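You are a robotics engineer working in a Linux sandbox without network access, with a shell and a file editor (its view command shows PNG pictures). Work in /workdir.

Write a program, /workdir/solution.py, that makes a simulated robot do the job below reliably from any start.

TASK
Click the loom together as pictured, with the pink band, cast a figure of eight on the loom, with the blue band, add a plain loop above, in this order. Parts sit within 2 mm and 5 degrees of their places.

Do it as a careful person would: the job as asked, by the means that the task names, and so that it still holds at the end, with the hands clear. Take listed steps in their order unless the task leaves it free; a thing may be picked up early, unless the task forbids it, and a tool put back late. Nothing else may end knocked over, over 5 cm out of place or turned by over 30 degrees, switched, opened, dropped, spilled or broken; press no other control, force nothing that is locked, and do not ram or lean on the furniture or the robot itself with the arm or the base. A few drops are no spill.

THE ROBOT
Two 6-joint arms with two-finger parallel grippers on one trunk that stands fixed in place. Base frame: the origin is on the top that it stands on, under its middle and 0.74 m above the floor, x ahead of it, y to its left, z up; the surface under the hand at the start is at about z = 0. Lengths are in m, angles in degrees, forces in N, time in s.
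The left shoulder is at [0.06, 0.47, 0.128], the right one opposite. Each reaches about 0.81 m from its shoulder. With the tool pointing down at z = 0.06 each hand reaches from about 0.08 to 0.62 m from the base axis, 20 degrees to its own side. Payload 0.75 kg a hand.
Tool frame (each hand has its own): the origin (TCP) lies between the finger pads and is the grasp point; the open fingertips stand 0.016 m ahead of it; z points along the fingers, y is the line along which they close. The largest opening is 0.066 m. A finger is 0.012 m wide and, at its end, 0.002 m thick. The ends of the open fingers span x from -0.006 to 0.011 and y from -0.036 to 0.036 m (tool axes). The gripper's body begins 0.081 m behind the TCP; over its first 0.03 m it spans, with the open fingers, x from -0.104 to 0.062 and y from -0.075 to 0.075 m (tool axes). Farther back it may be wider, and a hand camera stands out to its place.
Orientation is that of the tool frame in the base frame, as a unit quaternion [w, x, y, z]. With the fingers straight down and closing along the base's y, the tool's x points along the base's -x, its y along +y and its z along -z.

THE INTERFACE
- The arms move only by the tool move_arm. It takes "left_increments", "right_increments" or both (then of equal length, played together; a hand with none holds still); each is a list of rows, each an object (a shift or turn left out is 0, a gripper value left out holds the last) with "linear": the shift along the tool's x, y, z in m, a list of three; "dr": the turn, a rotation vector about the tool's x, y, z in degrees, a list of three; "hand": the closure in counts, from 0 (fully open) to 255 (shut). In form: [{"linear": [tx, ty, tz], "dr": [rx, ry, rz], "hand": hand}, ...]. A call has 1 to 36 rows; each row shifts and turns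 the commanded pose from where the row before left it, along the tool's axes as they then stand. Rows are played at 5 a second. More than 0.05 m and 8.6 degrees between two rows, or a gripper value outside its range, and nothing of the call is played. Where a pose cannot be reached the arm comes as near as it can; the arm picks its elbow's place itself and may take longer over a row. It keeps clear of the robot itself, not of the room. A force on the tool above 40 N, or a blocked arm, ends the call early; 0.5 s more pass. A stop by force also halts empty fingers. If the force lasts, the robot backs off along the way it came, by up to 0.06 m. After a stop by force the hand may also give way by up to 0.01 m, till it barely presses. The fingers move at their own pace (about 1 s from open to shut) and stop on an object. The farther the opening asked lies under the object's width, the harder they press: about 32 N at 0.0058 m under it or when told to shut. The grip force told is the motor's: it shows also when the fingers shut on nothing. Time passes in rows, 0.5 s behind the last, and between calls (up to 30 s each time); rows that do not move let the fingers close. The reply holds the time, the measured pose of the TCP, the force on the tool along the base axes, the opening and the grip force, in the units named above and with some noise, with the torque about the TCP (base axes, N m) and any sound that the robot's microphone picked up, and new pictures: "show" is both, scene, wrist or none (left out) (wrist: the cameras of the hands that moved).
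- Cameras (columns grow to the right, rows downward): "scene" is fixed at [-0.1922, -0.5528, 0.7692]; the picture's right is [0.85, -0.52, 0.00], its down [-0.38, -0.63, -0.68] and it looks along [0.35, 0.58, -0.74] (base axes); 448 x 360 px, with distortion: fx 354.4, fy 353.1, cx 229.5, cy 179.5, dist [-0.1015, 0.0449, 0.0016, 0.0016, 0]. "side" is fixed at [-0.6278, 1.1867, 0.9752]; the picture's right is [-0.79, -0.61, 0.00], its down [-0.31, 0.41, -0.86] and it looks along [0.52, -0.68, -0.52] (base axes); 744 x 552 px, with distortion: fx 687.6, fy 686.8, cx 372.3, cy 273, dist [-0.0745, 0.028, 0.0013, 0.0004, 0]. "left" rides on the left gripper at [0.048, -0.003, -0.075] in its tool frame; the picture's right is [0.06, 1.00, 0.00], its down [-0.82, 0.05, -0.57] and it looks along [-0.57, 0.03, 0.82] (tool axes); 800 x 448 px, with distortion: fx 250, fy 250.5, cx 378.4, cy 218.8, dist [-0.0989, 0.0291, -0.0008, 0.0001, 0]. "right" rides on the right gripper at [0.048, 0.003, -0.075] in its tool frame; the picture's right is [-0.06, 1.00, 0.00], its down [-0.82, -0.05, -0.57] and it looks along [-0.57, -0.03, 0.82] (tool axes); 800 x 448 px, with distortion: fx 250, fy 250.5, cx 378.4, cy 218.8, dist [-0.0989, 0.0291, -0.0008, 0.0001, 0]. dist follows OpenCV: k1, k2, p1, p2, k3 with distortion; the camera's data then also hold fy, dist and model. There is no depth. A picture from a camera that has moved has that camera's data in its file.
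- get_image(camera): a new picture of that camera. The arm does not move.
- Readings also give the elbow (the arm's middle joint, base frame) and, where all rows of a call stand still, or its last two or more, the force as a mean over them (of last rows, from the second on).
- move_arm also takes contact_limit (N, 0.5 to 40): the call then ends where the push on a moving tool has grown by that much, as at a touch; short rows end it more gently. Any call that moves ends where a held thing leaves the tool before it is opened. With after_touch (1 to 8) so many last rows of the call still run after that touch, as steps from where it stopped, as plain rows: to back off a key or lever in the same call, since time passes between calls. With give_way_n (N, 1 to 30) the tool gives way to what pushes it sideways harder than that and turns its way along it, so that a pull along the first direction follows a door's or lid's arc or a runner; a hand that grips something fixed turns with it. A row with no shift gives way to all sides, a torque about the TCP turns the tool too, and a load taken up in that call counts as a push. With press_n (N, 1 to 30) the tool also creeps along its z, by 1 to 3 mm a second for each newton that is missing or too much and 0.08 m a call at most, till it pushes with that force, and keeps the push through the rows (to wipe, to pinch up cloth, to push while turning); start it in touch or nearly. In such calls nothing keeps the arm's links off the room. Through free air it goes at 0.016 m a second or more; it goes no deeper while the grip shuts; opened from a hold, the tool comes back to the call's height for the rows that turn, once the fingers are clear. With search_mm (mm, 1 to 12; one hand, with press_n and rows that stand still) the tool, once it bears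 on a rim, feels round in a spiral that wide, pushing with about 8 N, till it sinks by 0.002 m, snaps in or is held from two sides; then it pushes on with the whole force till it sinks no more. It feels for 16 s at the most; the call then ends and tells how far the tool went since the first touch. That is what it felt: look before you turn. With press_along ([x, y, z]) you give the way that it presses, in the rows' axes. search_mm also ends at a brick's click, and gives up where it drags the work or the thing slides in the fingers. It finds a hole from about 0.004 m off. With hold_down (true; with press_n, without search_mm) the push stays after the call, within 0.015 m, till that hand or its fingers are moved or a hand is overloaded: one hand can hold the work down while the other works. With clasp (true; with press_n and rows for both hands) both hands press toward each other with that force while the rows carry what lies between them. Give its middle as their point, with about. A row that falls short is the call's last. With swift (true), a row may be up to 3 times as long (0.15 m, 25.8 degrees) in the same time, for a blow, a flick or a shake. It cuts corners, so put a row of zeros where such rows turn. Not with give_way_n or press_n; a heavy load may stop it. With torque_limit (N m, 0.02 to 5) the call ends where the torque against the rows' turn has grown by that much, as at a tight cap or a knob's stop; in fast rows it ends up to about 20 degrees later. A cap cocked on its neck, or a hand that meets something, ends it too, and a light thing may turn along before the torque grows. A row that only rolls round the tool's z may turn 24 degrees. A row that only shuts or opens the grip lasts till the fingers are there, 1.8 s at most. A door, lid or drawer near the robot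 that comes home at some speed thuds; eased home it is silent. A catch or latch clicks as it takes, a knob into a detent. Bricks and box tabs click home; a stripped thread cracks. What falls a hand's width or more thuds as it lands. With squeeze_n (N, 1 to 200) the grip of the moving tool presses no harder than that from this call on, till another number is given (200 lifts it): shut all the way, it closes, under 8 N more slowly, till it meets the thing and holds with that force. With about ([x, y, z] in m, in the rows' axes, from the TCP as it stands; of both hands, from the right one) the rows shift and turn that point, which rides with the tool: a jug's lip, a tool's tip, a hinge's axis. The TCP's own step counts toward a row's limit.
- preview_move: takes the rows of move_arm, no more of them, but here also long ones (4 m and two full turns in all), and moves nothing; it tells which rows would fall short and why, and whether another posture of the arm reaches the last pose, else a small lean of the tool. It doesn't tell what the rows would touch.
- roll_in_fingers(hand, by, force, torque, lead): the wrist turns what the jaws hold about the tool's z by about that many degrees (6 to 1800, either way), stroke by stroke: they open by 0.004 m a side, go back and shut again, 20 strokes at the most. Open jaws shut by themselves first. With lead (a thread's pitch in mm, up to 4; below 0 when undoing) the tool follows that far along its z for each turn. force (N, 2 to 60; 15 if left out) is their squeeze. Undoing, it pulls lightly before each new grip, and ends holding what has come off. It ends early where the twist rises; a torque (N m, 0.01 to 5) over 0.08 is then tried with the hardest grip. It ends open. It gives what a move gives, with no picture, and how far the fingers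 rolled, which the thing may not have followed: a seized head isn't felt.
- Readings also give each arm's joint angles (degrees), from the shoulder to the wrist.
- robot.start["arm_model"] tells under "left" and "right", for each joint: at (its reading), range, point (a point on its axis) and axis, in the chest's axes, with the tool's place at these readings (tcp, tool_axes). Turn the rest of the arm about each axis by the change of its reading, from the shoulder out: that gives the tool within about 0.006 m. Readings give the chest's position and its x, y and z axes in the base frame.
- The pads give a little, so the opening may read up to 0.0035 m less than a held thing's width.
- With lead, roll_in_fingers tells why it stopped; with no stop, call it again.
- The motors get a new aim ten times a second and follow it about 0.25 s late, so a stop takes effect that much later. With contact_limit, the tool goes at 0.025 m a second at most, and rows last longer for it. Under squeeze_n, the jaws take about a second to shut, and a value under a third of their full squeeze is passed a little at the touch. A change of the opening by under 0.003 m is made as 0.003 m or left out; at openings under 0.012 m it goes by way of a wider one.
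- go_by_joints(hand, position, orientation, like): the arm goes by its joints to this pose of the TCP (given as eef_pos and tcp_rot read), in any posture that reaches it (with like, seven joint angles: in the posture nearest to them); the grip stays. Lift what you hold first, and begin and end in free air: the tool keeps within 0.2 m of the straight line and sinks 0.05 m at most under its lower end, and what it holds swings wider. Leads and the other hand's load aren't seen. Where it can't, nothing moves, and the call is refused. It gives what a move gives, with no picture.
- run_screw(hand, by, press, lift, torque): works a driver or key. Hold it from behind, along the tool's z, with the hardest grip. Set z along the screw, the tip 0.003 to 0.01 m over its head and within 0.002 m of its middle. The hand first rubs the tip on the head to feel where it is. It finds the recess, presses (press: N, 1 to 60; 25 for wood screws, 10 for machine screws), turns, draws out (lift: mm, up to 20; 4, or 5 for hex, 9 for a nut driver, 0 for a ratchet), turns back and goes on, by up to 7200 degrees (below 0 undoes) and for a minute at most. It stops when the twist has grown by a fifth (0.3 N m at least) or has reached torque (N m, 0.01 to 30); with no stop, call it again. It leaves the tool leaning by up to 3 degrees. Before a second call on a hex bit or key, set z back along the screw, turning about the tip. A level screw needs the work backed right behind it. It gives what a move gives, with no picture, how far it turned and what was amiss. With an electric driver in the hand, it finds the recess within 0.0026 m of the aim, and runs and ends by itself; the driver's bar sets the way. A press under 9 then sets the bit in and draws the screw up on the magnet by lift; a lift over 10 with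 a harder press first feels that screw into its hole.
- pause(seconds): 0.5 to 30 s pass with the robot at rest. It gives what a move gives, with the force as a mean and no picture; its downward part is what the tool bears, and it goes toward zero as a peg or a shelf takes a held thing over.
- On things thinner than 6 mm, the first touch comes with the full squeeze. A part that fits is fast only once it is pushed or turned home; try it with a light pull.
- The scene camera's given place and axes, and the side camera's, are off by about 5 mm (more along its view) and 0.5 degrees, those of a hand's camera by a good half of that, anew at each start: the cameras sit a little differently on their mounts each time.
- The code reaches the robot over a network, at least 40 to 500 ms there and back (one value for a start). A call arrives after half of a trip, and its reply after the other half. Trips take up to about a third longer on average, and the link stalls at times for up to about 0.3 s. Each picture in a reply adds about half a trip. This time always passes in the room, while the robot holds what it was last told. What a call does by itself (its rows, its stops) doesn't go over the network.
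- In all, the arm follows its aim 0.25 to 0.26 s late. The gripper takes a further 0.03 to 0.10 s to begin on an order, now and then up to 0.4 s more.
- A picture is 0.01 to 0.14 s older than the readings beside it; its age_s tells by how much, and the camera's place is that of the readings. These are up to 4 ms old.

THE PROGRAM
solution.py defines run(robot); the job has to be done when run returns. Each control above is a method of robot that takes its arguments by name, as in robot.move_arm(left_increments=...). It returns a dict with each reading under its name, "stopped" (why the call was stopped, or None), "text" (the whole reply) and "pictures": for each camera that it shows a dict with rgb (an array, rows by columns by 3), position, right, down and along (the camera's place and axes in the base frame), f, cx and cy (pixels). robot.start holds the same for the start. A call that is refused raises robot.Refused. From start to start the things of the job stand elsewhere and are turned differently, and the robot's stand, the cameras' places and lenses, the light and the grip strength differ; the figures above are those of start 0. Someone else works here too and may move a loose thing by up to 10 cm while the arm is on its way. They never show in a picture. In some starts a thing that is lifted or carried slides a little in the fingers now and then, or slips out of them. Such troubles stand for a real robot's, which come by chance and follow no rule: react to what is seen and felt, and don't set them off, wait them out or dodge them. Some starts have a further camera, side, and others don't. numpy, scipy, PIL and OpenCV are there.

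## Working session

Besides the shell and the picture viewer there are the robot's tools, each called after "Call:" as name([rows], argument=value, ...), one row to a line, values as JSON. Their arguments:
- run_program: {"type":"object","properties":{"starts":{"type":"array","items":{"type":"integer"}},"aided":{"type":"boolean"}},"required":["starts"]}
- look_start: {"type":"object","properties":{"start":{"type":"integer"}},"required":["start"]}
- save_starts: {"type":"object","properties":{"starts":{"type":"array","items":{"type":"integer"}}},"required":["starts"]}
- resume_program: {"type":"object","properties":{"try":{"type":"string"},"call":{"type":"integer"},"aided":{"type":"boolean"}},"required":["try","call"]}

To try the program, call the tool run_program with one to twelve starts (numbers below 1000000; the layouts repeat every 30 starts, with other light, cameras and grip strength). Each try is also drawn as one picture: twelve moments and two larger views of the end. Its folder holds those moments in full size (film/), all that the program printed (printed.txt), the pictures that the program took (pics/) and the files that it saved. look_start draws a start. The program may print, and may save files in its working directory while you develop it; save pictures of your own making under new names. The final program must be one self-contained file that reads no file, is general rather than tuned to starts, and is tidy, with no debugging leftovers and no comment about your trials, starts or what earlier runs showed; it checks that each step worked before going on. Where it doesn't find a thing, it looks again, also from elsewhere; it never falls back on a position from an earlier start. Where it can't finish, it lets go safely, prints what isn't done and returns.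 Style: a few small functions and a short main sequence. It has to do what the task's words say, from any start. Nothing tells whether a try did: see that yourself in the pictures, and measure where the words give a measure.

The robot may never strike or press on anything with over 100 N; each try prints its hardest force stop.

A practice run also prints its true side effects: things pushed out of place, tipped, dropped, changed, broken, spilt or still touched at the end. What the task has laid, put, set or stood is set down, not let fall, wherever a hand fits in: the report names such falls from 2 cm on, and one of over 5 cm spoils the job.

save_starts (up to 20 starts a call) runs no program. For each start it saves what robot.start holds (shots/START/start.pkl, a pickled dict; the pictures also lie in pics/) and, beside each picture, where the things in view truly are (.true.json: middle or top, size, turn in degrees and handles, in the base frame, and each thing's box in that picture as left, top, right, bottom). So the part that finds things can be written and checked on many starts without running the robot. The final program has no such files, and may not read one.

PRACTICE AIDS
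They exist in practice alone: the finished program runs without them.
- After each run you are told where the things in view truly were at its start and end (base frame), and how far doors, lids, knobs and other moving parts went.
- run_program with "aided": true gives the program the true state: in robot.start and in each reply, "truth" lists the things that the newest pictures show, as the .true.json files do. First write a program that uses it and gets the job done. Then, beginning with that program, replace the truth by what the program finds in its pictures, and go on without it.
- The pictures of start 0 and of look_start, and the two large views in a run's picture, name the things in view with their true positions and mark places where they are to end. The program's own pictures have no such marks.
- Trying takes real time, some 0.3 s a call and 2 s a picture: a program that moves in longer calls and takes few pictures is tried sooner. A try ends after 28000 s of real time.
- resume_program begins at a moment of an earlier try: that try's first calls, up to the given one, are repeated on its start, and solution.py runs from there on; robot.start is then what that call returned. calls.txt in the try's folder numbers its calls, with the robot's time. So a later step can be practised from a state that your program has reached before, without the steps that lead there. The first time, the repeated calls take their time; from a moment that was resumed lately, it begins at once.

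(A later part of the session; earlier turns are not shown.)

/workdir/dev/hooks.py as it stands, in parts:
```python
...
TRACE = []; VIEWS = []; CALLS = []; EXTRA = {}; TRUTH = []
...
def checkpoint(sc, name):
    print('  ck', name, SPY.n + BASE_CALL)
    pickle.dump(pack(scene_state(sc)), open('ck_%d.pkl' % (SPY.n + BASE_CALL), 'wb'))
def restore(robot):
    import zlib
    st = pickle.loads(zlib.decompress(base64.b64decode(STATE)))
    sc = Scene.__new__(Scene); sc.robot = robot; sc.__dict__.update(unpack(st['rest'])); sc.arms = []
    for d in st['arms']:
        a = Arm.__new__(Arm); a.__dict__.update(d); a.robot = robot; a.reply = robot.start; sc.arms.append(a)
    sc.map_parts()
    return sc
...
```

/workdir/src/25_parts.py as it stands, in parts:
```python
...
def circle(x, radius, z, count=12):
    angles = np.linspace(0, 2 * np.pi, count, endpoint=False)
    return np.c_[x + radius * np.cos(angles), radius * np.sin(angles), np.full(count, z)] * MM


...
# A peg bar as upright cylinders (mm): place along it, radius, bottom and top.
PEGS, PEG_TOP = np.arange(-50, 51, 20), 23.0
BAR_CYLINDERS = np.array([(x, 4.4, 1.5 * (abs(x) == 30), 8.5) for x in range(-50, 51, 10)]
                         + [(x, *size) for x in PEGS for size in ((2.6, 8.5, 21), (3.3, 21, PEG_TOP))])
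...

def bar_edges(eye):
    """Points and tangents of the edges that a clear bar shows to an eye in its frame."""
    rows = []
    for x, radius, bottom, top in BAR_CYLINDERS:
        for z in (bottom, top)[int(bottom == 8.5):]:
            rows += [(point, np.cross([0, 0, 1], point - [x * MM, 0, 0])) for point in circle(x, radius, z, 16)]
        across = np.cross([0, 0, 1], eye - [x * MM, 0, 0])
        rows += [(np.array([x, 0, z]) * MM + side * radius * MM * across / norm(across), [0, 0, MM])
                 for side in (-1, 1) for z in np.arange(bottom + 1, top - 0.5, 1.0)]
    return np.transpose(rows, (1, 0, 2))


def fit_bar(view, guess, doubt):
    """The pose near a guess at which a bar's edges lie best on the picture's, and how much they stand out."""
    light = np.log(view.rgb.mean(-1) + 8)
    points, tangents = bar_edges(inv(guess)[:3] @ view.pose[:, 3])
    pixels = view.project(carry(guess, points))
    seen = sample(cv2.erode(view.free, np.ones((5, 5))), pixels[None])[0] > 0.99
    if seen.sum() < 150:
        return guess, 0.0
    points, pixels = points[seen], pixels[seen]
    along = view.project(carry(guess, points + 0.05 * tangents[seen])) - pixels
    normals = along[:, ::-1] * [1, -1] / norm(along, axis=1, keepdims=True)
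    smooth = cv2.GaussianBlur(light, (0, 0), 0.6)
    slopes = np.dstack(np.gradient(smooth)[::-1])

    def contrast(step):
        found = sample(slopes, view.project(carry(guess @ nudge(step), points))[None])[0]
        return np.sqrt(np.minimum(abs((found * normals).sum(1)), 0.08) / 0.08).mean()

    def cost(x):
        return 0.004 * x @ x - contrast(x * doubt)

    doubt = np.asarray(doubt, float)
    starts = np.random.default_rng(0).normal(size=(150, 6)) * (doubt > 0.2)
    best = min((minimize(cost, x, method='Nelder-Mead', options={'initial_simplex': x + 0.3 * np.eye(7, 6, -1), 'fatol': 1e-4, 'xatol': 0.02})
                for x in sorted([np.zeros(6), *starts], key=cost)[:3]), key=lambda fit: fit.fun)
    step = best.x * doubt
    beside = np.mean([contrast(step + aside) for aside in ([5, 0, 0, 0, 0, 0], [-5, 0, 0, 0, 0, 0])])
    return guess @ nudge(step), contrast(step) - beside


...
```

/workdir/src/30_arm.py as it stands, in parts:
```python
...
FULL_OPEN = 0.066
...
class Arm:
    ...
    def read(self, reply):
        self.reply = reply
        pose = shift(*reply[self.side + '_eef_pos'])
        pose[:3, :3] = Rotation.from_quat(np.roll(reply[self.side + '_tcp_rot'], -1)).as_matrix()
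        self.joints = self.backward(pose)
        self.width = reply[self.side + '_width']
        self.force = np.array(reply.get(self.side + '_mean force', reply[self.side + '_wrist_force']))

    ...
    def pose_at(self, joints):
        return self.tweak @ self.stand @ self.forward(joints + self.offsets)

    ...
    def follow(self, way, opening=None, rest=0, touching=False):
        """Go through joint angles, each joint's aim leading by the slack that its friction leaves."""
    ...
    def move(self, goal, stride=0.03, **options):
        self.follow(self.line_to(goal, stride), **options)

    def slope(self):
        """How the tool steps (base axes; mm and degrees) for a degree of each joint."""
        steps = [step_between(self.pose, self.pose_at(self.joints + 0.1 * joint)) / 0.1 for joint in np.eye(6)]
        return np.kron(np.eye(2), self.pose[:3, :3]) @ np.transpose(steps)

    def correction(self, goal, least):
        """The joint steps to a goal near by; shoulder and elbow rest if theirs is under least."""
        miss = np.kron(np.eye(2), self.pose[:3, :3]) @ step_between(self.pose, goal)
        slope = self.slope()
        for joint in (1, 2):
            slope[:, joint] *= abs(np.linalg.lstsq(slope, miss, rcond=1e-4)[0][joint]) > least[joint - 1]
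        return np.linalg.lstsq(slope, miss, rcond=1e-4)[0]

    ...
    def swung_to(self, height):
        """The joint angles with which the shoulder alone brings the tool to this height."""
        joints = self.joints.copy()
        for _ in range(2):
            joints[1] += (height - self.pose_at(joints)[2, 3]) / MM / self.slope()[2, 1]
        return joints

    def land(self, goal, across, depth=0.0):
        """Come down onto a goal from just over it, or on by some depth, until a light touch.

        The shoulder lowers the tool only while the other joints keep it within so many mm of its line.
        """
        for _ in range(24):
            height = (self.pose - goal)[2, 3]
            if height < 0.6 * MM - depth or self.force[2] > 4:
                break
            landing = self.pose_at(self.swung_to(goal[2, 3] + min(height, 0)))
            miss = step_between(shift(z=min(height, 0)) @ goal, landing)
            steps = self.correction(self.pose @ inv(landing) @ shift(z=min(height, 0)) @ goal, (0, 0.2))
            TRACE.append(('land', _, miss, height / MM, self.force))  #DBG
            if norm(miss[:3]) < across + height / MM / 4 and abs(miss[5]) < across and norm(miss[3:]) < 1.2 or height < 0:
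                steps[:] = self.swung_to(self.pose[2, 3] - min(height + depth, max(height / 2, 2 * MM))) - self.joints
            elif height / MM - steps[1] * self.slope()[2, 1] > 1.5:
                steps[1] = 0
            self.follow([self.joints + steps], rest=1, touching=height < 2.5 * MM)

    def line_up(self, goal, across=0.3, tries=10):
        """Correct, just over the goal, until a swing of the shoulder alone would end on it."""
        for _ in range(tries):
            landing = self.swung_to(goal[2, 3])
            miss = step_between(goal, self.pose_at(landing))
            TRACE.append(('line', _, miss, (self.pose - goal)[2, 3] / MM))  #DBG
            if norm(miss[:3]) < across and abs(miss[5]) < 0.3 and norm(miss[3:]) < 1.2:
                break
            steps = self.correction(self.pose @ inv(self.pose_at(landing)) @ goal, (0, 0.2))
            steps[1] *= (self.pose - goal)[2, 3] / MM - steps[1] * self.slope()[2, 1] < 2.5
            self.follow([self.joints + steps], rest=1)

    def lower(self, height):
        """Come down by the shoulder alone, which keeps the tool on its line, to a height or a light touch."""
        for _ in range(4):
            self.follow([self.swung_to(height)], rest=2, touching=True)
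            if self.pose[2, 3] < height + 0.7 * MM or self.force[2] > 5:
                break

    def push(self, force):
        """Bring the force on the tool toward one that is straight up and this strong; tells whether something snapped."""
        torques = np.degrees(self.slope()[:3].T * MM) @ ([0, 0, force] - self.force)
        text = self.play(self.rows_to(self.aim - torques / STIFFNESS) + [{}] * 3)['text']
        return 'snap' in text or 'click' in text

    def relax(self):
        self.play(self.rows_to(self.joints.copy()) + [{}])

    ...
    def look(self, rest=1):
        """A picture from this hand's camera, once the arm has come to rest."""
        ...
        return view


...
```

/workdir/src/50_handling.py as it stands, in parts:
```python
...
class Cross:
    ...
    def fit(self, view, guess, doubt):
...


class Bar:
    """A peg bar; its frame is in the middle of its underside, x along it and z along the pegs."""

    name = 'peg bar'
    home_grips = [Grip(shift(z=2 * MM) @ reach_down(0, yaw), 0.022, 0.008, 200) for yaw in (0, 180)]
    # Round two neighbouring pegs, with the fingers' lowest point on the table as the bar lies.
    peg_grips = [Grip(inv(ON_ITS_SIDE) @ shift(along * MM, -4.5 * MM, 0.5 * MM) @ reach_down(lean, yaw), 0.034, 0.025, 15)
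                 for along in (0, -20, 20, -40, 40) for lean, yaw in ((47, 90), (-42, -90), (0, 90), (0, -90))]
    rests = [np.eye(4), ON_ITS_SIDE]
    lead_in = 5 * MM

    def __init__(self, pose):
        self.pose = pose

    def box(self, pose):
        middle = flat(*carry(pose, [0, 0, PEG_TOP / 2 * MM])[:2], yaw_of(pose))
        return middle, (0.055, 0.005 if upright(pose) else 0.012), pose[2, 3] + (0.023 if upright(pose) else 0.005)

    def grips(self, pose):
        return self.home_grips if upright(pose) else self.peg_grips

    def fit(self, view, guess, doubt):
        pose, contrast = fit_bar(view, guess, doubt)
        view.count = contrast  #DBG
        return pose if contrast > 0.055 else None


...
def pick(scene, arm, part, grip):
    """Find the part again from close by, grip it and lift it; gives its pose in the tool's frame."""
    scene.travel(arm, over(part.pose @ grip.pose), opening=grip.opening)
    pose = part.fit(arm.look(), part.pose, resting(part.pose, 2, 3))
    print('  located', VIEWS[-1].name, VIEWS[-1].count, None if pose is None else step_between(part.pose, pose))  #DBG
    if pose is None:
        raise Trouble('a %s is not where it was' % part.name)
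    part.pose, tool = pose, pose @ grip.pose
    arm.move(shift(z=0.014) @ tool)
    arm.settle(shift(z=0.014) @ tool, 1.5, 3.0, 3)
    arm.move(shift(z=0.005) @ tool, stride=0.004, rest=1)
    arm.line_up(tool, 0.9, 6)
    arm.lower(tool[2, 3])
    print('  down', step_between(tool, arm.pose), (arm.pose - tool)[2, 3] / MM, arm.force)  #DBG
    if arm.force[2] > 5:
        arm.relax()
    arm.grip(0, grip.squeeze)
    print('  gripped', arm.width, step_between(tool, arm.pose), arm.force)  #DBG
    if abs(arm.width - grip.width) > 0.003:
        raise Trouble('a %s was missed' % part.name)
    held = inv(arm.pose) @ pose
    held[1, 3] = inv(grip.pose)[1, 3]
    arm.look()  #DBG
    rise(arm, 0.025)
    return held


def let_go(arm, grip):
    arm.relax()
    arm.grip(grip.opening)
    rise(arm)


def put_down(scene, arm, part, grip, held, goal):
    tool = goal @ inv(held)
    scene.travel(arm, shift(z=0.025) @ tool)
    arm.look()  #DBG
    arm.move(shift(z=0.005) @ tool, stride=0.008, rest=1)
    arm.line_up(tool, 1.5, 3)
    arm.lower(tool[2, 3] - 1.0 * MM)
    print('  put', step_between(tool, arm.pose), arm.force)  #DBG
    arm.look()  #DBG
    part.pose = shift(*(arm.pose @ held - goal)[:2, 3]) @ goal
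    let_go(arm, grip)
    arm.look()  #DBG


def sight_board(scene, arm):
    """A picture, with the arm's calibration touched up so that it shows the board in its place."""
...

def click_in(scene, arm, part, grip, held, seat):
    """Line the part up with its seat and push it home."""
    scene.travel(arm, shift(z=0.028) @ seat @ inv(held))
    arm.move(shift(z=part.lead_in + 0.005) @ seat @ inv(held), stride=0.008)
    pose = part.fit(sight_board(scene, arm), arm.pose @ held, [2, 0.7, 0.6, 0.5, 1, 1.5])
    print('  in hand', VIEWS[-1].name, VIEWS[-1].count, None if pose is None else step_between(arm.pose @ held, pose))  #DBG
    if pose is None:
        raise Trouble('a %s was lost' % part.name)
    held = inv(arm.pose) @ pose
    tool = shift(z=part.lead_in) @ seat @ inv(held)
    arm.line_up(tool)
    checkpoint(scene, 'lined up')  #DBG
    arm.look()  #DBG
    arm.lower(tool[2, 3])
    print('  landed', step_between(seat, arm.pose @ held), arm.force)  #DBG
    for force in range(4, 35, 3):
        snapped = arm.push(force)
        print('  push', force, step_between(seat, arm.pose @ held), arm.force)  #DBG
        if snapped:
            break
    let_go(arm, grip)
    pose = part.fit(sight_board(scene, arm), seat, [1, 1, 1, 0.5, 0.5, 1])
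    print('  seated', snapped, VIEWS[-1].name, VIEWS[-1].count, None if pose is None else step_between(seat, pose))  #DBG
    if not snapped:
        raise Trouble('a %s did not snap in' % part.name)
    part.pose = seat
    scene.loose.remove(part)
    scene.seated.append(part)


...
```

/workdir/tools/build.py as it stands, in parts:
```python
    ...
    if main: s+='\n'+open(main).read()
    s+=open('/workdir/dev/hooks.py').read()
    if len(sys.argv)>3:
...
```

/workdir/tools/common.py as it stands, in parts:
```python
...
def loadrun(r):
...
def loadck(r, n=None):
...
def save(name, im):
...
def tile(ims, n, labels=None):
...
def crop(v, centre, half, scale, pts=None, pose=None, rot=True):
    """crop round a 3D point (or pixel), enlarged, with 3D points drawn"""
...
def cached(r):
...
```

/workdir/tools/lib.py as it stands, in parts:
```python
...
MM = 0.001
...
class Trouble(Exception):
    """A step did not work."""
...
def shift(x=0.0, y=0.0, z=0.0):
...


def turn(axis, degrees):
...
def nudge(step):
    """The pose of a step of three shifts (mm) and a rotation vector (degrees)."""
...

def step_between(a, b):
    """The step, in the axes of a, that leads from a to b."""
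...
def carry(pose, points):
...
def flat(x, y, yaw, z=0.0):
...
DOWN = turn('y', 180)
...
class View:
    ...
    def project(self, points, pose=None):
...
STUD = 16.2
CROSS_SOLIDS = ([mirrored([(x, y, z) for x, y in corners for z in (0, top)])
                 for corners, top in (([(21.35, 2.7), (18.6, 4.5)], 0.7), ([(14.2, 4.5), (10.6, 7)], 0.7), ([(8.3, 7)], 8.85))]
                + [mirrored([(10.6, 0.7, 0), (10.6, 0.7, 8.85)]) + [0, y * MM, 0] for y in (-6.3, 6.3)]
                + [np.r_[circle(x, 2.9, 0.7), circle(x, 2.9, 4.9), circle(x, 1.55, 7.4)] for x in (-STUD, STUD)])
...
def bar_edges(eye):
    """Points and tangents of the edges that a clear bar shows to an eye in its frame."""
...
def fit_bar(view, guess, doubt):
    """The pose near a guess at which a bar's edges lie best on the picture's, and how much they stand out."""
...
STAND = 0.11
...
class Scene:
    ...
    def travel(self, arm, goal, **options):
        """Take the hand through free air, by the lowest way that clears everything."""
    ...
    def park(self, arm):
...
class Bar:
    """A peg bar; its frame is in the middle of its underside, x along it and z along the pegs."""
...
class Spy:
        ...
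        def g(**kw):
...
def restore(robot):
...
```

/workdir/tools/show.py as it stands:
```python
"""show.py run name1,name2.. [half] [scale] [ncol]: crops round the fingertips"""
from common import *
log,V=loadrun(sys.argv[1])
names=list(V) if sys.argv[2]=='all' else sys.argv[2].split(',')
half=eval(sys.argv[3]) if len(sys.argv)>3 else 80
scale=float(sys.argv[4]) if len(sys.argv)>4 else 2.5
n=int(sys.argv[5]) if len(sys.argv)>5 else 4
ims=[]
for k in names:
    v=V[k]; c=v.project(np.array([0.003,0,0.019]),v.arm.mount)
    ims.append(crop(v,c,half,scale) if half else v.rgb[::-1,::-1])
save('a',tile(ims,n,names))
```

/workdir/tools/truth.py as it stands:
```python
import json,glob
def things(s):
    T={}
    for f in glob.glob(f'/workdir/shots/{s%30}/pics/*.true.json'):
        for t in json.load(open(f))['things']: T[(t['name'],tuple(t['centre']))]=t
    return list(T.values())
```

```bash
cd /workdir && python3 tools/build.py lib && cat > tools/t36.py <<'E'
from common import *
log,V=loadrun('025_start0'); v=V['l1']; sc=loadck('022_start0',276)
seat = sc.board @ flat(STUD * MM, 0.06, -90, 0.0136)
tool=v.pose@inv(v.arm.mount)
held = min((inv(g.pose) for g in Bar.home_grips), key=lambda h: abs(step_between(seat, tool @ h)[5]))@ nudge([-0.8, 0, 0.7, 0, 1, 0])
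pose,c=fit_bar(v,tool@held,[2, 0.7, 0.6, 0.5, 1, 1.5]); print(c,step_between(tool@held,pose))
pts,_=bar_edges(inv(pose)[:3]@v.pose[:,3])
ctr=v.project(carry(pose,[-0.02,0,0.008]))
ims=[crop(v,ctr,(45,125),4.5),crop(v,ctr,(45,125),4.5,carry(pose,pts))]
cr=[sc.board@flat(0,y,0,0.0136) for y in (0.09,0.03)]
pts=np.concatenate([carry(p,np.concatenate(CROSS_SOLIDS)) for p in cr])
ims.append(crop(v,ctr,(45,125),4.5,pts))
save('a',tile(ims,3))
E
python3 tools/t36.py
```

```text
0.118083613409663 [-0.28  0.12 -0.26  0.18  0.2  -0.2 ]
```

View /workdir/v/a.png

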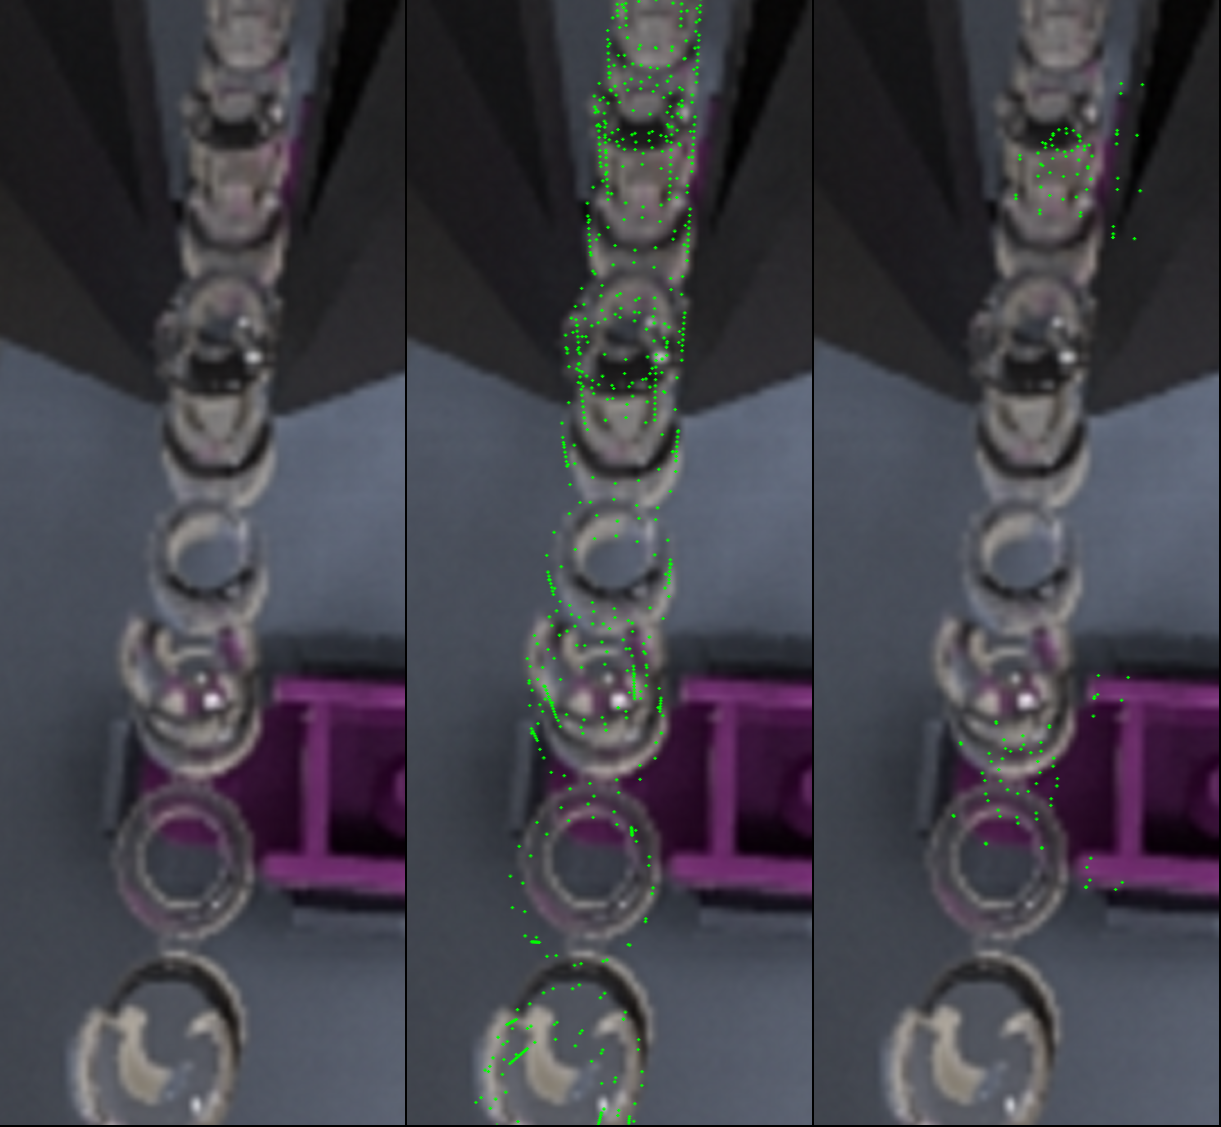

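```bash
cd /workdir && python3 - <<'E'
s=open('src/25_parts.py').read()
old=s[s.index("def bar_edges"):s.index("def fit_bar")]
new='''def bar_edges(eye):
    """Points and tangents of the edges that a bar shows to an eye in its frame; those seen through it are left out."""
    rows = []
    for x, radius, bottom, top in BAR_CYLINDERS:
        rims = [(radius, bottom), (radius, top)] + [(BORE, bottom), (BORE, top)] * (x not in PEGS)
        rows += [(point, np.cross([0, 0, 1], point - [x * MM, 0, 0])) for size, z in rims for point in circle(x, size, z, 32)
                 if z < 20 or point[0] / MM < x + 1]
        across = np.cross([0, 0, 1], eye - [x * MM, 0, 0])
        rows += [(np.array([x, 0, z]) * MM + side * radius * MM * across / norm(across), [0, 0, MM])
                 for side in (-1, 1) for z in np.arange(bottom + 0.5, top, 0.8)]
    points, tangents = np.transpose(rows, (1, 0, 2))
    rays = points[:, None] / MM + np.arange(0.5, 30)[:, None] * ((eye - points) / norm(eye - points, axis=1)[:, None])[:, None]
    seen = np.ones(len(points), bool)
    for x, radius, bottom, top in BAR_CYLINDERS:
        off = np.hypot(rays[..., 0] - x, rays[..., 1])
        seen &= ~((off < radius - 0.1) & (off > (BORE + 0.1) * (x not in PEGS)) & (rays[..., 2] > bottom) & (rays[..., 2] < top)).any(1)
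    return points[seen], tangents[seen]


'''
s=s.replace(old,new)
s=s.replace("PEGS, PEG_TOP = np.arange(-50, 51, 20), 23.0","PEGS, PEG_TOP, BORE = np.arange(-50, 51, 20), 23.0, 3.0")
open('src/25_parts.py','w').write(s)
E
python3 tools/build.py lib && cat > tools/t36.py <<'E'
from common import *
import time
sc=loadck('022_start0',276)
seat = sc.board @ flat(STUD * MM, 0.06, -90, 0.0136)
ims=[]
for r,k in (('025_start0','l1'),('023_start0','l1'),('023_start0','l3'),('022_start0','l7'),('022_start0','l8'),('022_start0','l9')):
    log,V=loadrun(r); v=V[k]
    tool=v.pose@inv(v.arm.mount)
    held0 = min((inv(g.pose) for g in Bar.home_grips), key=lambda h: abs(step_between(seat, tool @ h)[5]))
    for d in ([0,0,0,0,0,0],[-0.8, 0, 0.7, 0, 1, 0]):
        t=time.time()
        pose,c=fit_bar(v,tool@held0@nudge(d),[2, 0.7, 0.6, 0.5, 1, 1.5]); print(r,k,round(c,3),step_between(tool@held0,pose),round(time.time()-t,2))
    pts,_=bar_edges(inv(pose)[:3]@v.pose[:,3])
    ctr=v.project(carry(pose,[-0.02,0,0.008]))
    ims+=[crop(v,ctr,(28,125),4.5,carry(pose,pts))]
save('a',tile(ims,6))
E
python3 tools/t36.py
```

```text
025_start0 l1 0.136 [ 0.42 -0.01 -0.07  0.07  0.16  0.02] 0.17
025_start0 l1 0.146 [ 0.23 -0.09  0.51 -0.23  1.65  0.16] 0.16
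023_start0 l1 0.142 [ 0.42  0.06 -0.08  0.58  0.23  0.24] 0.17
023_start0 l1 0.143 [ 0.24 -0.1   0.45 -0.11  1.54  0.09] 0.17
023_start0 l3 0.122 [ 0.24 -0.02 -0.    0.1   0.02 -0.13] 0.17
023_start0 l3 0.122 [ 0.33 -0.28  0.75 -0.16  1.82 -0.05] 0.17
022_start0 l7 0.167 [-0.29  0.07 -0.98  0.26 -0.48 -0.6 ] 0.19
022_start0 l7 0.151 [-0.9   0.01  0.27  0.29  1.25 -0.63] 0.19
022_start0 l8 0.122 [-0.69 -0.29 -0.37 -0.58 -0.28 -0.62] 0.17
022_start0 l8 0.129 [-0.85 -0.17  0.51  0.15  0.89 -0.59] 0.17
022_start0 l9 0.117 [-0.77 -0.12  0.03  0.18  0.23 -0.41] 0.16
022_start0 l9 0.12 [-0.94 -0.02  0.63  0.27  0.92 -0.45] 0.16
```

View /workdir/v/a.png

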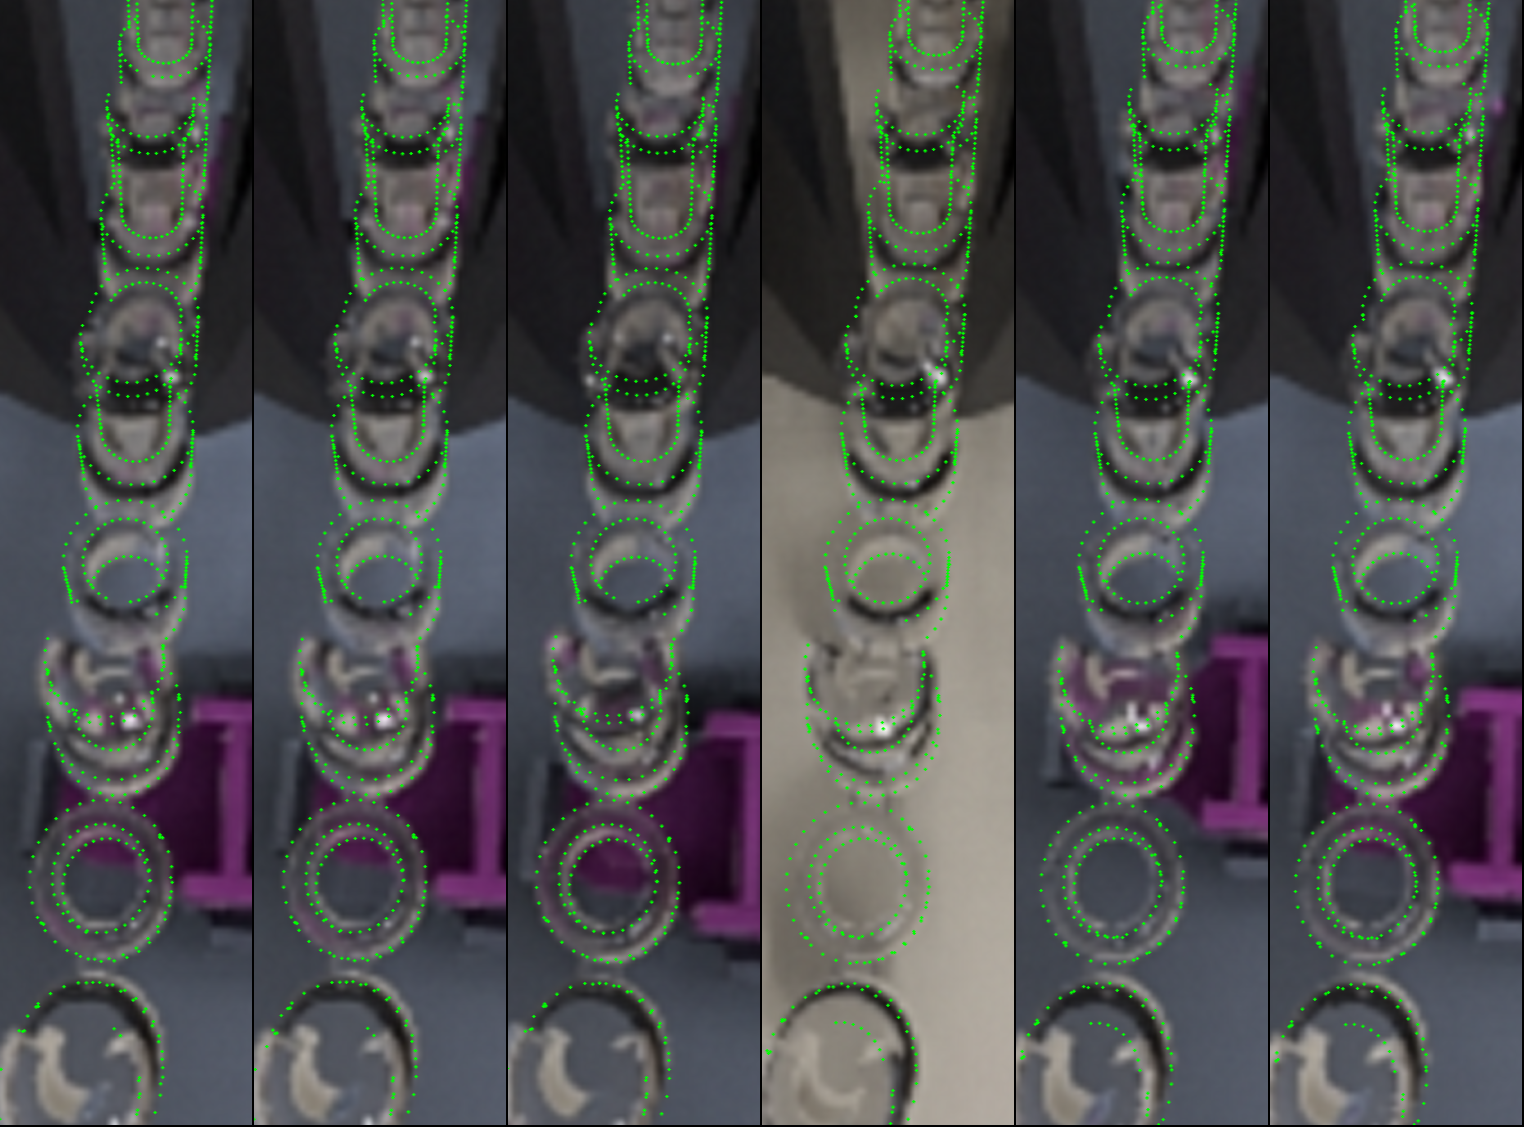

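```bash
cd /workdir && python3 - <<'E'
s=open('src/30_arm.py').read()
old=s[s.index("    def line_up(self"):s.index("    def push(self")]
s=s.replace(old,'')
old=s[s.index("    def land(self"):s.index("    def push(self")]
new='''    def land(self, goal, across, depth=0.0):
        """Come down onto a goal from just over it, and on by some depth, unless the tool touches something before.

        The shoulder lowers the tool only while the other joints keep it within so many mm of its line.
        """
        for count in range(20):
            height = (self.pose - goal)[2, 3]
            if height < 0.6 * MM - depth or self.force[2] > 4:
                break
            landing = self.pose_at(self.swung_to(goal[2, 3]))
            miss = step_between(goal, landing)
            TRACE.append(('land', count, miss, height / MM, self.force))  #DBG
            steps = self.correction(self.pose @ inv(landing) @ goal, (0, 0.2))
            if height < 0.6 * MM or norm(miss * [1, 1, 1, 0.3, 0.3, 0.6]) < across * (1 + count / 10) + height / MM / 4:
                steps = self.swung_to(self.pose[2, 3] - min(height + depth, max(height / 2, 2.5 * MM))) - self.joints
            elif height / MM - steps[1] * self.slope()[2, 1] > 1.5:
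                steps[1] = 0
            self.follow([self.joints + steps], rest=1, touching=height < 3 * MM)

'''
s=s.replace(old,new)
open('src/30_arm.py','w').write(s)

s=open('src/50_handling.py').read()
s=s.replace("""    arm.move(shift(z=0.005) @ tool, stride=0.004, rest=1)
    arm.line_up(tool, 0.9, 6)
    arm.lower(tool[2, 3])
""","""    arm.move(shift(z=0.006) @ tool, stride=0.004, rest=1)
    arm.land(tool, 0.7)
""")
s=s.replace("""    arm.line_up(tool, 1.5, 3)
    arm.lower(tool[2, 3] - 1.0 * MM)
""","""    arm.land(tool, 1.5, 2 * MM)
""")
old=s[s.index("def click_in"):s.index("    let_go(arm, grip)\n    pose = part.fit(sight_board")]
new='''def click_in(scene, arm, part, grip, held, seat):
    """Line the part up with its seat and push it home."""
    scene.travel(arm, shift(z=0.03) @ seat @ inv(held))
    for x, y in ((0, 0), (0, 0), (0.8, 0), (-0.8, 0), (0, 0.7), (0, -0.7)):
        arm.move(shift(z=part.lead_in + 0.006) @ seat @ inv(held), stride=0.008)
        pose = part.fit(sight_board(scene, arm), arm.pose @ held, [2, 0.7, 0.6, 0.5, 1, 1.5])
        print('  in hand', VIEWS[-1].name, VIEWS[-1].count, None if pose is None else step_between(arm.pose @ held, pose))  #DBG
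        if pose is None:
            raise Trouble('a %s was lost' % part.name)
        held = inv(arm.pose) @ pose
        scene.dbg = held, seat; checkpoint(scene, 'over seat'); n = len(TRACE)  #DBG
        arm.land(seat @ shift(x * MM, y * MM, part.lead_in) @ inv(held), 0.4, part.lead_in)
        print('  landed', sum(t[0] == 'land' for t in TRACE[n:]), step_between(seat, arm.pose @ held), arm.force)  #DBG
        for force in range(7, 41, 3):
            snapped = arm.push(force)
            print('  push', force, step_between(seat, arm.pose @ held), arm.force)  #DBG
            if snapped or force > 12 and (arm.pose @ held - seat)[2, 3] > 3 * MM:
                break
        if snapped or force == 40:
            break
        arm.relax()
'''
s=s.replace(old,new)
s=s.replace("lead_in = 5 * MM","lead_in = 6.5 * MM")
open('src/50_handling.py','w').write(s)
s=open('dev/hooks.py').read()
s=s.replace("a.robot = robot; a.reply","a.__dict__.setdefault('driven', np.ones(6, bool)); a.robot = robot; a.reply")
open('dev/hooks.py','w').write(s)
E
python3 tools/build.py dev dev/m8.py runs/022_start0/ck_257.pkl
```

```text
(no output)
```

Call:
resume_program(try="022_start0", call=257, aided=true)

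```text
start 0: the program ran to its end; ended at 717 s after 221 calls; force stops 0; side effects: none; picture: runs/026_start0/film.png
truly, at the start (base frame, m): cross piece middle [0.259, -0.112, 0.005], turned -147.0 degrees; cross piece middle [0.063, -0.325, 0.005], turned 63.0 degrees; cross piece middle [0.353, -0.039, 0.005], turned -43.0 degrees; cross piece middle [0.254, -0.192, 0.005], turned 102.0 degrees; peg bar middle [0.09, 0.2, 0.004], turned 172.0 degrees; peg bar middle [0.325, 0.124, 0.004], turned -117.0 degrees; peg bar middle [0.196, 0.273, 0.004], turned -77.0 degrees; peg bar middle [0.254, 0.211, 0.004], turned 84.0 degrees; loom board middle [0.185, -0.03, 0.009], turned -90.0 degrees; cast-on chart middle [0.449, -0.25, 0.089], turned -90.0 degrees; leaflet middle [0.505, 0.191, 0.133], turned -93.0 degrees
truly, at the end (base frame, m): cross piece middle [0.185, 0.06, 0.019], turned 90.0 degrees; cross piece middle [0.185, -0.12, 0.019], turned -90.0 degrees; cross piece middle [0.185, -0.06, 0.019], turned -90.0 degrees; cross piece middle [0.185, 0.0, 0.019], turned -90.0 degrees; peg bar middle [0.202, 0.03, 0.026], turned -90.0 degrees; peg bar middle [0.168, 0.03, 0.026], turned -90.0 degrees; peg bar middle [0.202, -0.09, 0.026], turned -90.0 degrees; peg bar middle [0.168, -0.09, 0.026], turned -90.0 degrees; pink band middle [0.295, -0.004, 0.015]; loom board middle [0.185, -0.03, 0.009], turned -90.0 degrees; blue band middle [0.295, -0.056, 0.015]; cast-on chart middle [0.449, -0.25, 0.089], turned -90.0 degrees; notebook middle [0.485, -0.59, 0.007], turned -82.0 degrees; leaflet middle [0.505, 0.191, 0.133], turned -93.0 degrees
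4] [ 0.9  -1.66  7.59]
  tweak 93 [-0.05  0.16  0.19]
  seated True l13 0.14193592552523304 [-0.41  0.38 -1.46 -0.04 -0.    0.13]
  ck seated 361
peg bar 2 left [332.34 120.96] -> [112.   4.] -90.0 tilt 47.0
  located l14 0.2865165390364749 [-0.18  0.    0.1   0.   -1.37  0.  ]
  down [-0.57 -0.91  0.19 -0.14 -0.18 -0.12] 0.28706238345951873 [0.9 0.3 1.6]
  gripped 0.0239 [-0.81 -2.01  0.33  0.11 -0.26  0.53] [-0.33 -0.45  3.06]
  put [ 1.71 -0.55  0.35 -0.15  0.26  0.11] [-0.2  1.9  5.8]
  ck put down 382
peg bar 1 left [110.29   3.53] -> [167.45  32.29] -90.0 tilt 0.0
  located l19 0.1584663487872563 [ 0.97 -0.58 -0.    0.01  0.   -0.42]
  down [-0.14 -0.27 -0.52  0.07  0.03 -0.19] 0.5240097949653528 [0.8 0.6 0.5]
  gripped 0.008 [ 1.07 -0.32  1.76  0.07  0.51 -0.02] [-0.32  2.39  1.54]
  tweak 82 [ 0.44 -0.08 -0.29]
  in hand l21 0.1343886229366935 [-0.23 -0.18  0.    0.09  0.29  0.19]
  ck over seat 399
  landed 7 [-0.15 -0.58  1.53 -0.14  0.41  0.09] [-0.1  1.1  4.9]
  push 7 [-0.15 -0.59  1.33 -0.14  0.41  0.09] [0.12 0.35 7.43]
   [call 151 t=627.8] None ['heard: snap']
  push 10 [-0.09 -0.37  0.44 -0.13  0.58  0.09] [-0.45  0.69  6.95]
  tweak 145 [-0.25  0.35 -0.32]
  seated True l22 0.13390150000977696 [-0.71 -0.39 -1.47 -0.11 -0.21 -0.19]
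  ck seated 412
peg bar 2 left [240.56 213.2 ] -> [ 96. -28.] -90.0 tilt 47.0
  located l23 0.23222729625491034 [ 1.49 -0.    1.85 -0.01 -0.28  0.  ]
  down [ 0.89 -0.16 -0.49 -0.07  0.25  0.07] -0.31411886632212727 [-2.6  2.5  4.6]
  gripped 0.0241 [ 0.86  0.35 -0.44 -0.17  0.36  0.12] [-1.73  1.12  4.4 ]
  put [ 0.45  1.14 -0.11 -0.17  0.02 -0.16] [-0.4  3.1  4.1]
  ck put down 435
peg bar 1 left [ 95.75 -26.8 ] -> [167.31 -87.71] -90.0 tilt 0.0
  located l28 0.14547929685466077 [ 1.54 -0.99  0.    0.    0.   -0.74]
  down [ 2.25 -0.41 -0.59 -0.01  0.65  0.84] 0.5935151765734877 [0.8 3.6 0.1]
  gripped 0.008 [ 2.25 -0.51 -0.59 -0.01  0.65  0.92] [0.13 1.81 2.72]
  tweak 76 [0.29 0.   0.4 ]
  in hand l30 0.13352662096531687 [-0.63  0.03  0.12  0.33  0.61 -0.2 ]
  ck over seat 451
  landed 20 [-0.8  -0.81  4.03 -0.44  0.14  0.37] [0.7 1.7 1.3]
  push 7 [-0.82 -0.71  2.33 -0.44  0.14  0.35] [ 0.   -4.89  4.9 ]
  push 10 [-0.37 -0.63  1.92 -0.45 -0.02  0.34] [ 0.43 -1.99 11.57]
   [call 217 t=712.3] None ['heard: snap']
  push 13 [-0.63 -0.61  1.23 -0.44  0.14  0.34] [-0.1   0.11 12.01]
  tweak 80 [-0.14  0.09 -0.03]
  seated True l31 0.1430362507451598 [-0.86 -0.4  -1.14 -0.21  0.04 -0.22]
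  ck seated 478
cpu 9
```

```bash
cd /workdir && head -42 runs/026_start0/printed.txt
```

```text
[('p', array([111.85,   3.33])), ('p', array([205.33, 276.  ])), ('p', array([332.34, 120.96])), ('p', array([240.56, 213.2 ]))]
peg bar 1 left [111.85   3.33] -> [199.85  32.25] -90.0 tilt 0.0
  located l1 0.1354491316770584 [ 0.19 -1.56 -0.   -0.   -0.    1.04]
  down [ 1.07 -0.55  2.56  0.19  0.68 -0.2 ] -2.562394577599481 [-0.7  2.9  1. ]
  gripped 0.008 [ 1.04 -0.55  2.53  0.03  0.67 -0.2 ] [-0.01  1.39  4.22]
  tweak 121 [ 0.07 -0.21  0.14]
  in hand l3 0.1331054066011561 [-0.05 -0.23  0.09 -0.01  0.32  0.16]
  ck over seat 276
  landed 20 [ 0.11  0.48  4.25  0.21 -0.39  0.2 ] [-0.49 -0.47  1.02]
  push 7 [-0.07 -0.06  2.63  0.05 -0.23  0.2 ] [-0.58 -0.91  2.5 ]
  push 10 [-0.08 -0.03  2.25  0.13 -0.15  0.19] [ 1.07 -3.02  7.3 ]
   [call 42 t=490.9] None ['heard: snap']
  push 13 [ 0.02 -0.04  1.15  0.13 -0.15  0.19] [ 0.58 -1.15 11.58]
  tweak 159 [-0.04  0.25 -0.31]
  seated True l4 0.1410538843032234 [-0.81  0.45 -0.54  0.38  0.39 -0.02]
  ck seated 303
peg bar 2 left [205.33 276.  ] -> [112.   4.] -90.0 tilt 47.0
  located l5 0.27633860718372744 [-1.48 -0.   -0.81  0.    2.56  0.  ]
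  down [ 0.42 -1.04 -0.65  0.05  0.16 -0.18] 0.1405081511901135 [-3.9  2.3  9.4]
  gripped 0.0239 [ 0.04 -1.34 -0.56  0.07  0.05 -0.18] [-0.4   0.87  0.77]
  put [ 1.4   0.94 -0.4  -0.49  0.53 -0.16] [0.9 2.  5.9]
  ck put down 329
peg bar 1 left [111.06   5.02] -> [199.71 -87.75] -90.0 tilt 0.0
  located l10 0.15157136541032679 [ 1.56 -0.3  -0.    0.    0.   -0.55]
  down [-1.74  0.59 -0.35 -0.16 -0.51  0.44] 0.3542151152779241 [ 0.3 -0.1  1.1]
  gripped 0.0078 [-1.71  0.28 -0.12  0.   -0.5   0.53] [-0.24  0.85  4.23]
  tweak 68 [ 0.04 -0.23  0.22]
  in hand l12 0.11390540496459045 [ 0.56 -0.19 -0.01  0.32 -0.12  0.19]
  ck over seat 346
  landed 10 [ 0.35 -0.05  3.73 -0.2   0.17  0.01] [ 1.  -6.1  6.4]
   [call 100 t=561.1] None ['heard: snap']
  push 7 [ 0.69  0.2   0.54 -0.04  0.   -0.04] [ 0.9  -1.66  7.59]
  tweak 93 [-0.05  0.16  0.19]
  seated True l13 0.14193592552523304 [-0.41  0.38 -1.46 -0.04 -0.    0.13]
  ck seated 361
peg bar 2 left [332.34 120.96] -> [112.   4.] -90.0 tilt 47.0
  located l14 0.2865165390364749 [-0.18  0.    0.1   0.   -1.37  0.  ]
  down [-0.57 -0.91  0.19 -0.14 -0.18 -0.12] 0.28706238345951873 [0.9 0.3 1.6]
  gripped 0.0239 [-0.81 -2.01  0.33  0.11 -0.26  0.53] [-0.33 -0.45  3.06]
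  put [ 1.71 -0.55  0.35 -0.15  0.26  0.11] [-0.2  1.9  5.8]
  ck put down 382
peg bar 1 left [110.29   3.53] -> [167.45  32.29] -90.0 tilt 0.0
```

```bash
cd /workdir && python3 tools/build.py lib && cat > tools/t37.py <<'E'
from common import *
import truth
log,V,sc,views=cached('013_start0')
# leaflet: centre (0.505,0.191,0.133) yaw -93, size .42 x .193 x .265
for v in views:
    p=v.project(np.array([0.505,0.191,0.133])); print(v.name,p,norm(v.pose[:3,3]-[0.505,0.191,0.133]).round(2))
E
python3 tools/t37.py; ls v | head -50
```

```text
l1 [186.78 276.86] 0.36
l2 [414.13 264.7 ] 0.3
l3 [278.78 343.93] 0.36
l4 [404.32 356.08] 0.38
l5 [363.05 378.4 ] 0.49
l6 [350.67 455.78] 0.59
r1 [985.91 251.06] 0.66
r2 [673.95 281.67] 0.45
r3 [791.38 343.41] 0.6
r4 [652.06 374.55] 0.51
r5 [647.02 409.4 ] 0.63
r6 [712.28 546.7 ] 0.72
l7 [126.4  329.57] 0.43
l8 [-6110.45 -6287.09] 0.28
l9 [-6110.45 -6287.09] 0.39
l10 [2310.07  540.09] 0.34
l11 [ 6869.05 -6287.99] 0.35
l12 [ 6869.05 -6287.99] 0.36
l13 [5256.12 5612.91] 0.36
l14 [505.55 355.01] 0.44
l15 [-6103.25  6710.26] 0.37
r7 [967.83 288.32] 0.74
r8 [-6110.45 -6287.09] 0.41
r9 [-4307.56 -5049.04] 0.42
r10 [234.24 376.66] 0.62
r11 [142.68 402.12] 0.46
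r12 [-6103.25  6710.26] 0.4
r13 [6861.85 6711.16] 0.43
r14 [601.66 387.92] 0.46
r15 [ 6869.05 -6287.99] 0.41
a.png
b.png
bars.pkl
c.png
cal5.pkl
cal5b.pkl
cal_013_start0.pkl
cal_014_start1.pkl
cal_014_start12.pkl
cal_014_start14.pkl
cal_014_start17.pkl
cal_014_start21.pkl
cal_014_start25.pkl
cal_014_start3.pkl
cal_014_start9.pkl
cross.pkl
fing.pkl
glob.pkl
glob2.pkl
m.png
m1.png
m2.png
o.txt
survey.txt
```

```bash
cd /workdir && cat > dev/m10.py <<'E'

def run(robot):
    sc = restore(robot); arm = sc.arms[0]
    for y, z in ((0.3, 0.07), (0.2, 0.07), (0.1, 0.09), (0.3, 0.14), (0.15, 0.14)):
        sc.travel(arm, flat(0.37, y, 0, z) @ turn('y', -35) @ DOWN, opening=FULL_OPEN); arm.look()
    sc.park(arm); arm = sc.arms[1]
    for y, z in ((-0.2, 0.08), (-0.3, 0.08)):
        sc.travel(arm, flat(0.35, y, 0, z) @ turn('y', -35) @ DOWN, opening=FULL_OPEN); arm.look()
    for yaw in (0, 90):
        sc.travel(arm, sc.board @ flat(STAND, 0, yaw, 0.05) @ DOWN @ shift(-0.02)); arm.look()
E
python3 tools/build.py dev dev/m10.py runs/026_start0/ck_478.pkl
```

```text
(no output)
```

Call:
resume_program(try="026_start0", call=478, aided=true)

```text
start 0: the program ran to its end; ended at 757 s after 19 calls; force stops 0; side effects: none; picture: runs/027_start0/film.png
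truly, at the start (base frame, m): cross piece middle [0.259, -0.112, 0.005], turned -147.0 degrees; cross piece middle [0.063, -0.325, 0.005], turned 63.0 degrees; cross piece middle [0.353, -0.039, 0.005], turned -43.0 degrees; cross piece middle [0.254, -0.192, 0.005], turned 102.0 degrees; peg bar middle [0.09, 0.2, 0.004], turned 172.0 degrees; peg bar middle [0.325, 0.124, 0.004], turned -117.0 degrees; peg bar middle [0.196, 0.273, 0.004], turned -77.0 degrees; peg bar middle [0.254, 0.211, 0.004], turned 84.0 degrees; loom board middle [0.185, -0.03, 0.009], turned -90.0 degrees; cast-on chart middle [0.449, -0.25, 0.089], turned -90.0 degrees; leaflet middle [0.505, 0.191, 0.133], turned -93.0 degrees
truly, at the end (base frame, m): cross piece middle [0.185, 0.06, 0.019], turned 90.0 degrees; cross piece middle [0.185, -0.12, 0.019], turned -90.0 degrees; cross piece middle [0.185, -0.06, 0.019], turned -90.0 degrees; cross piece middle [0.185, 0.0, 0.019], turned -90.0 degrees; peg bar middle [0.202, 0.03, 0.026], turned -90.0 degrees; peg bar middle [0.168, 0.03, 0.026], turned -90.0 degrees; peg bar middle [0.202, -0.09, 0.026], turned -90.0 degrees; peg bar middle [0.168, -0.09, 0.026], turned -90.0 degrees; pink band middle [0.285, -0.006, 0.016]; loom board middle [0.185, -0.03, 0.009], turned -90.0 degrees; blue band middle [0.295, -0.056, 0.015]; cast-on chart middle [0.449, -0.25, 0.089], turned -90.0 degrees; leaflet middle [0.505, 0.191, 0.133], turned -93.0 degrees
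cpu 1
```

```bash
cd /workdir && python3 tools/show.py 027_start0 l1,l2,l3,l4,l5,r1 0 1 2
```

```text
(no output)
```

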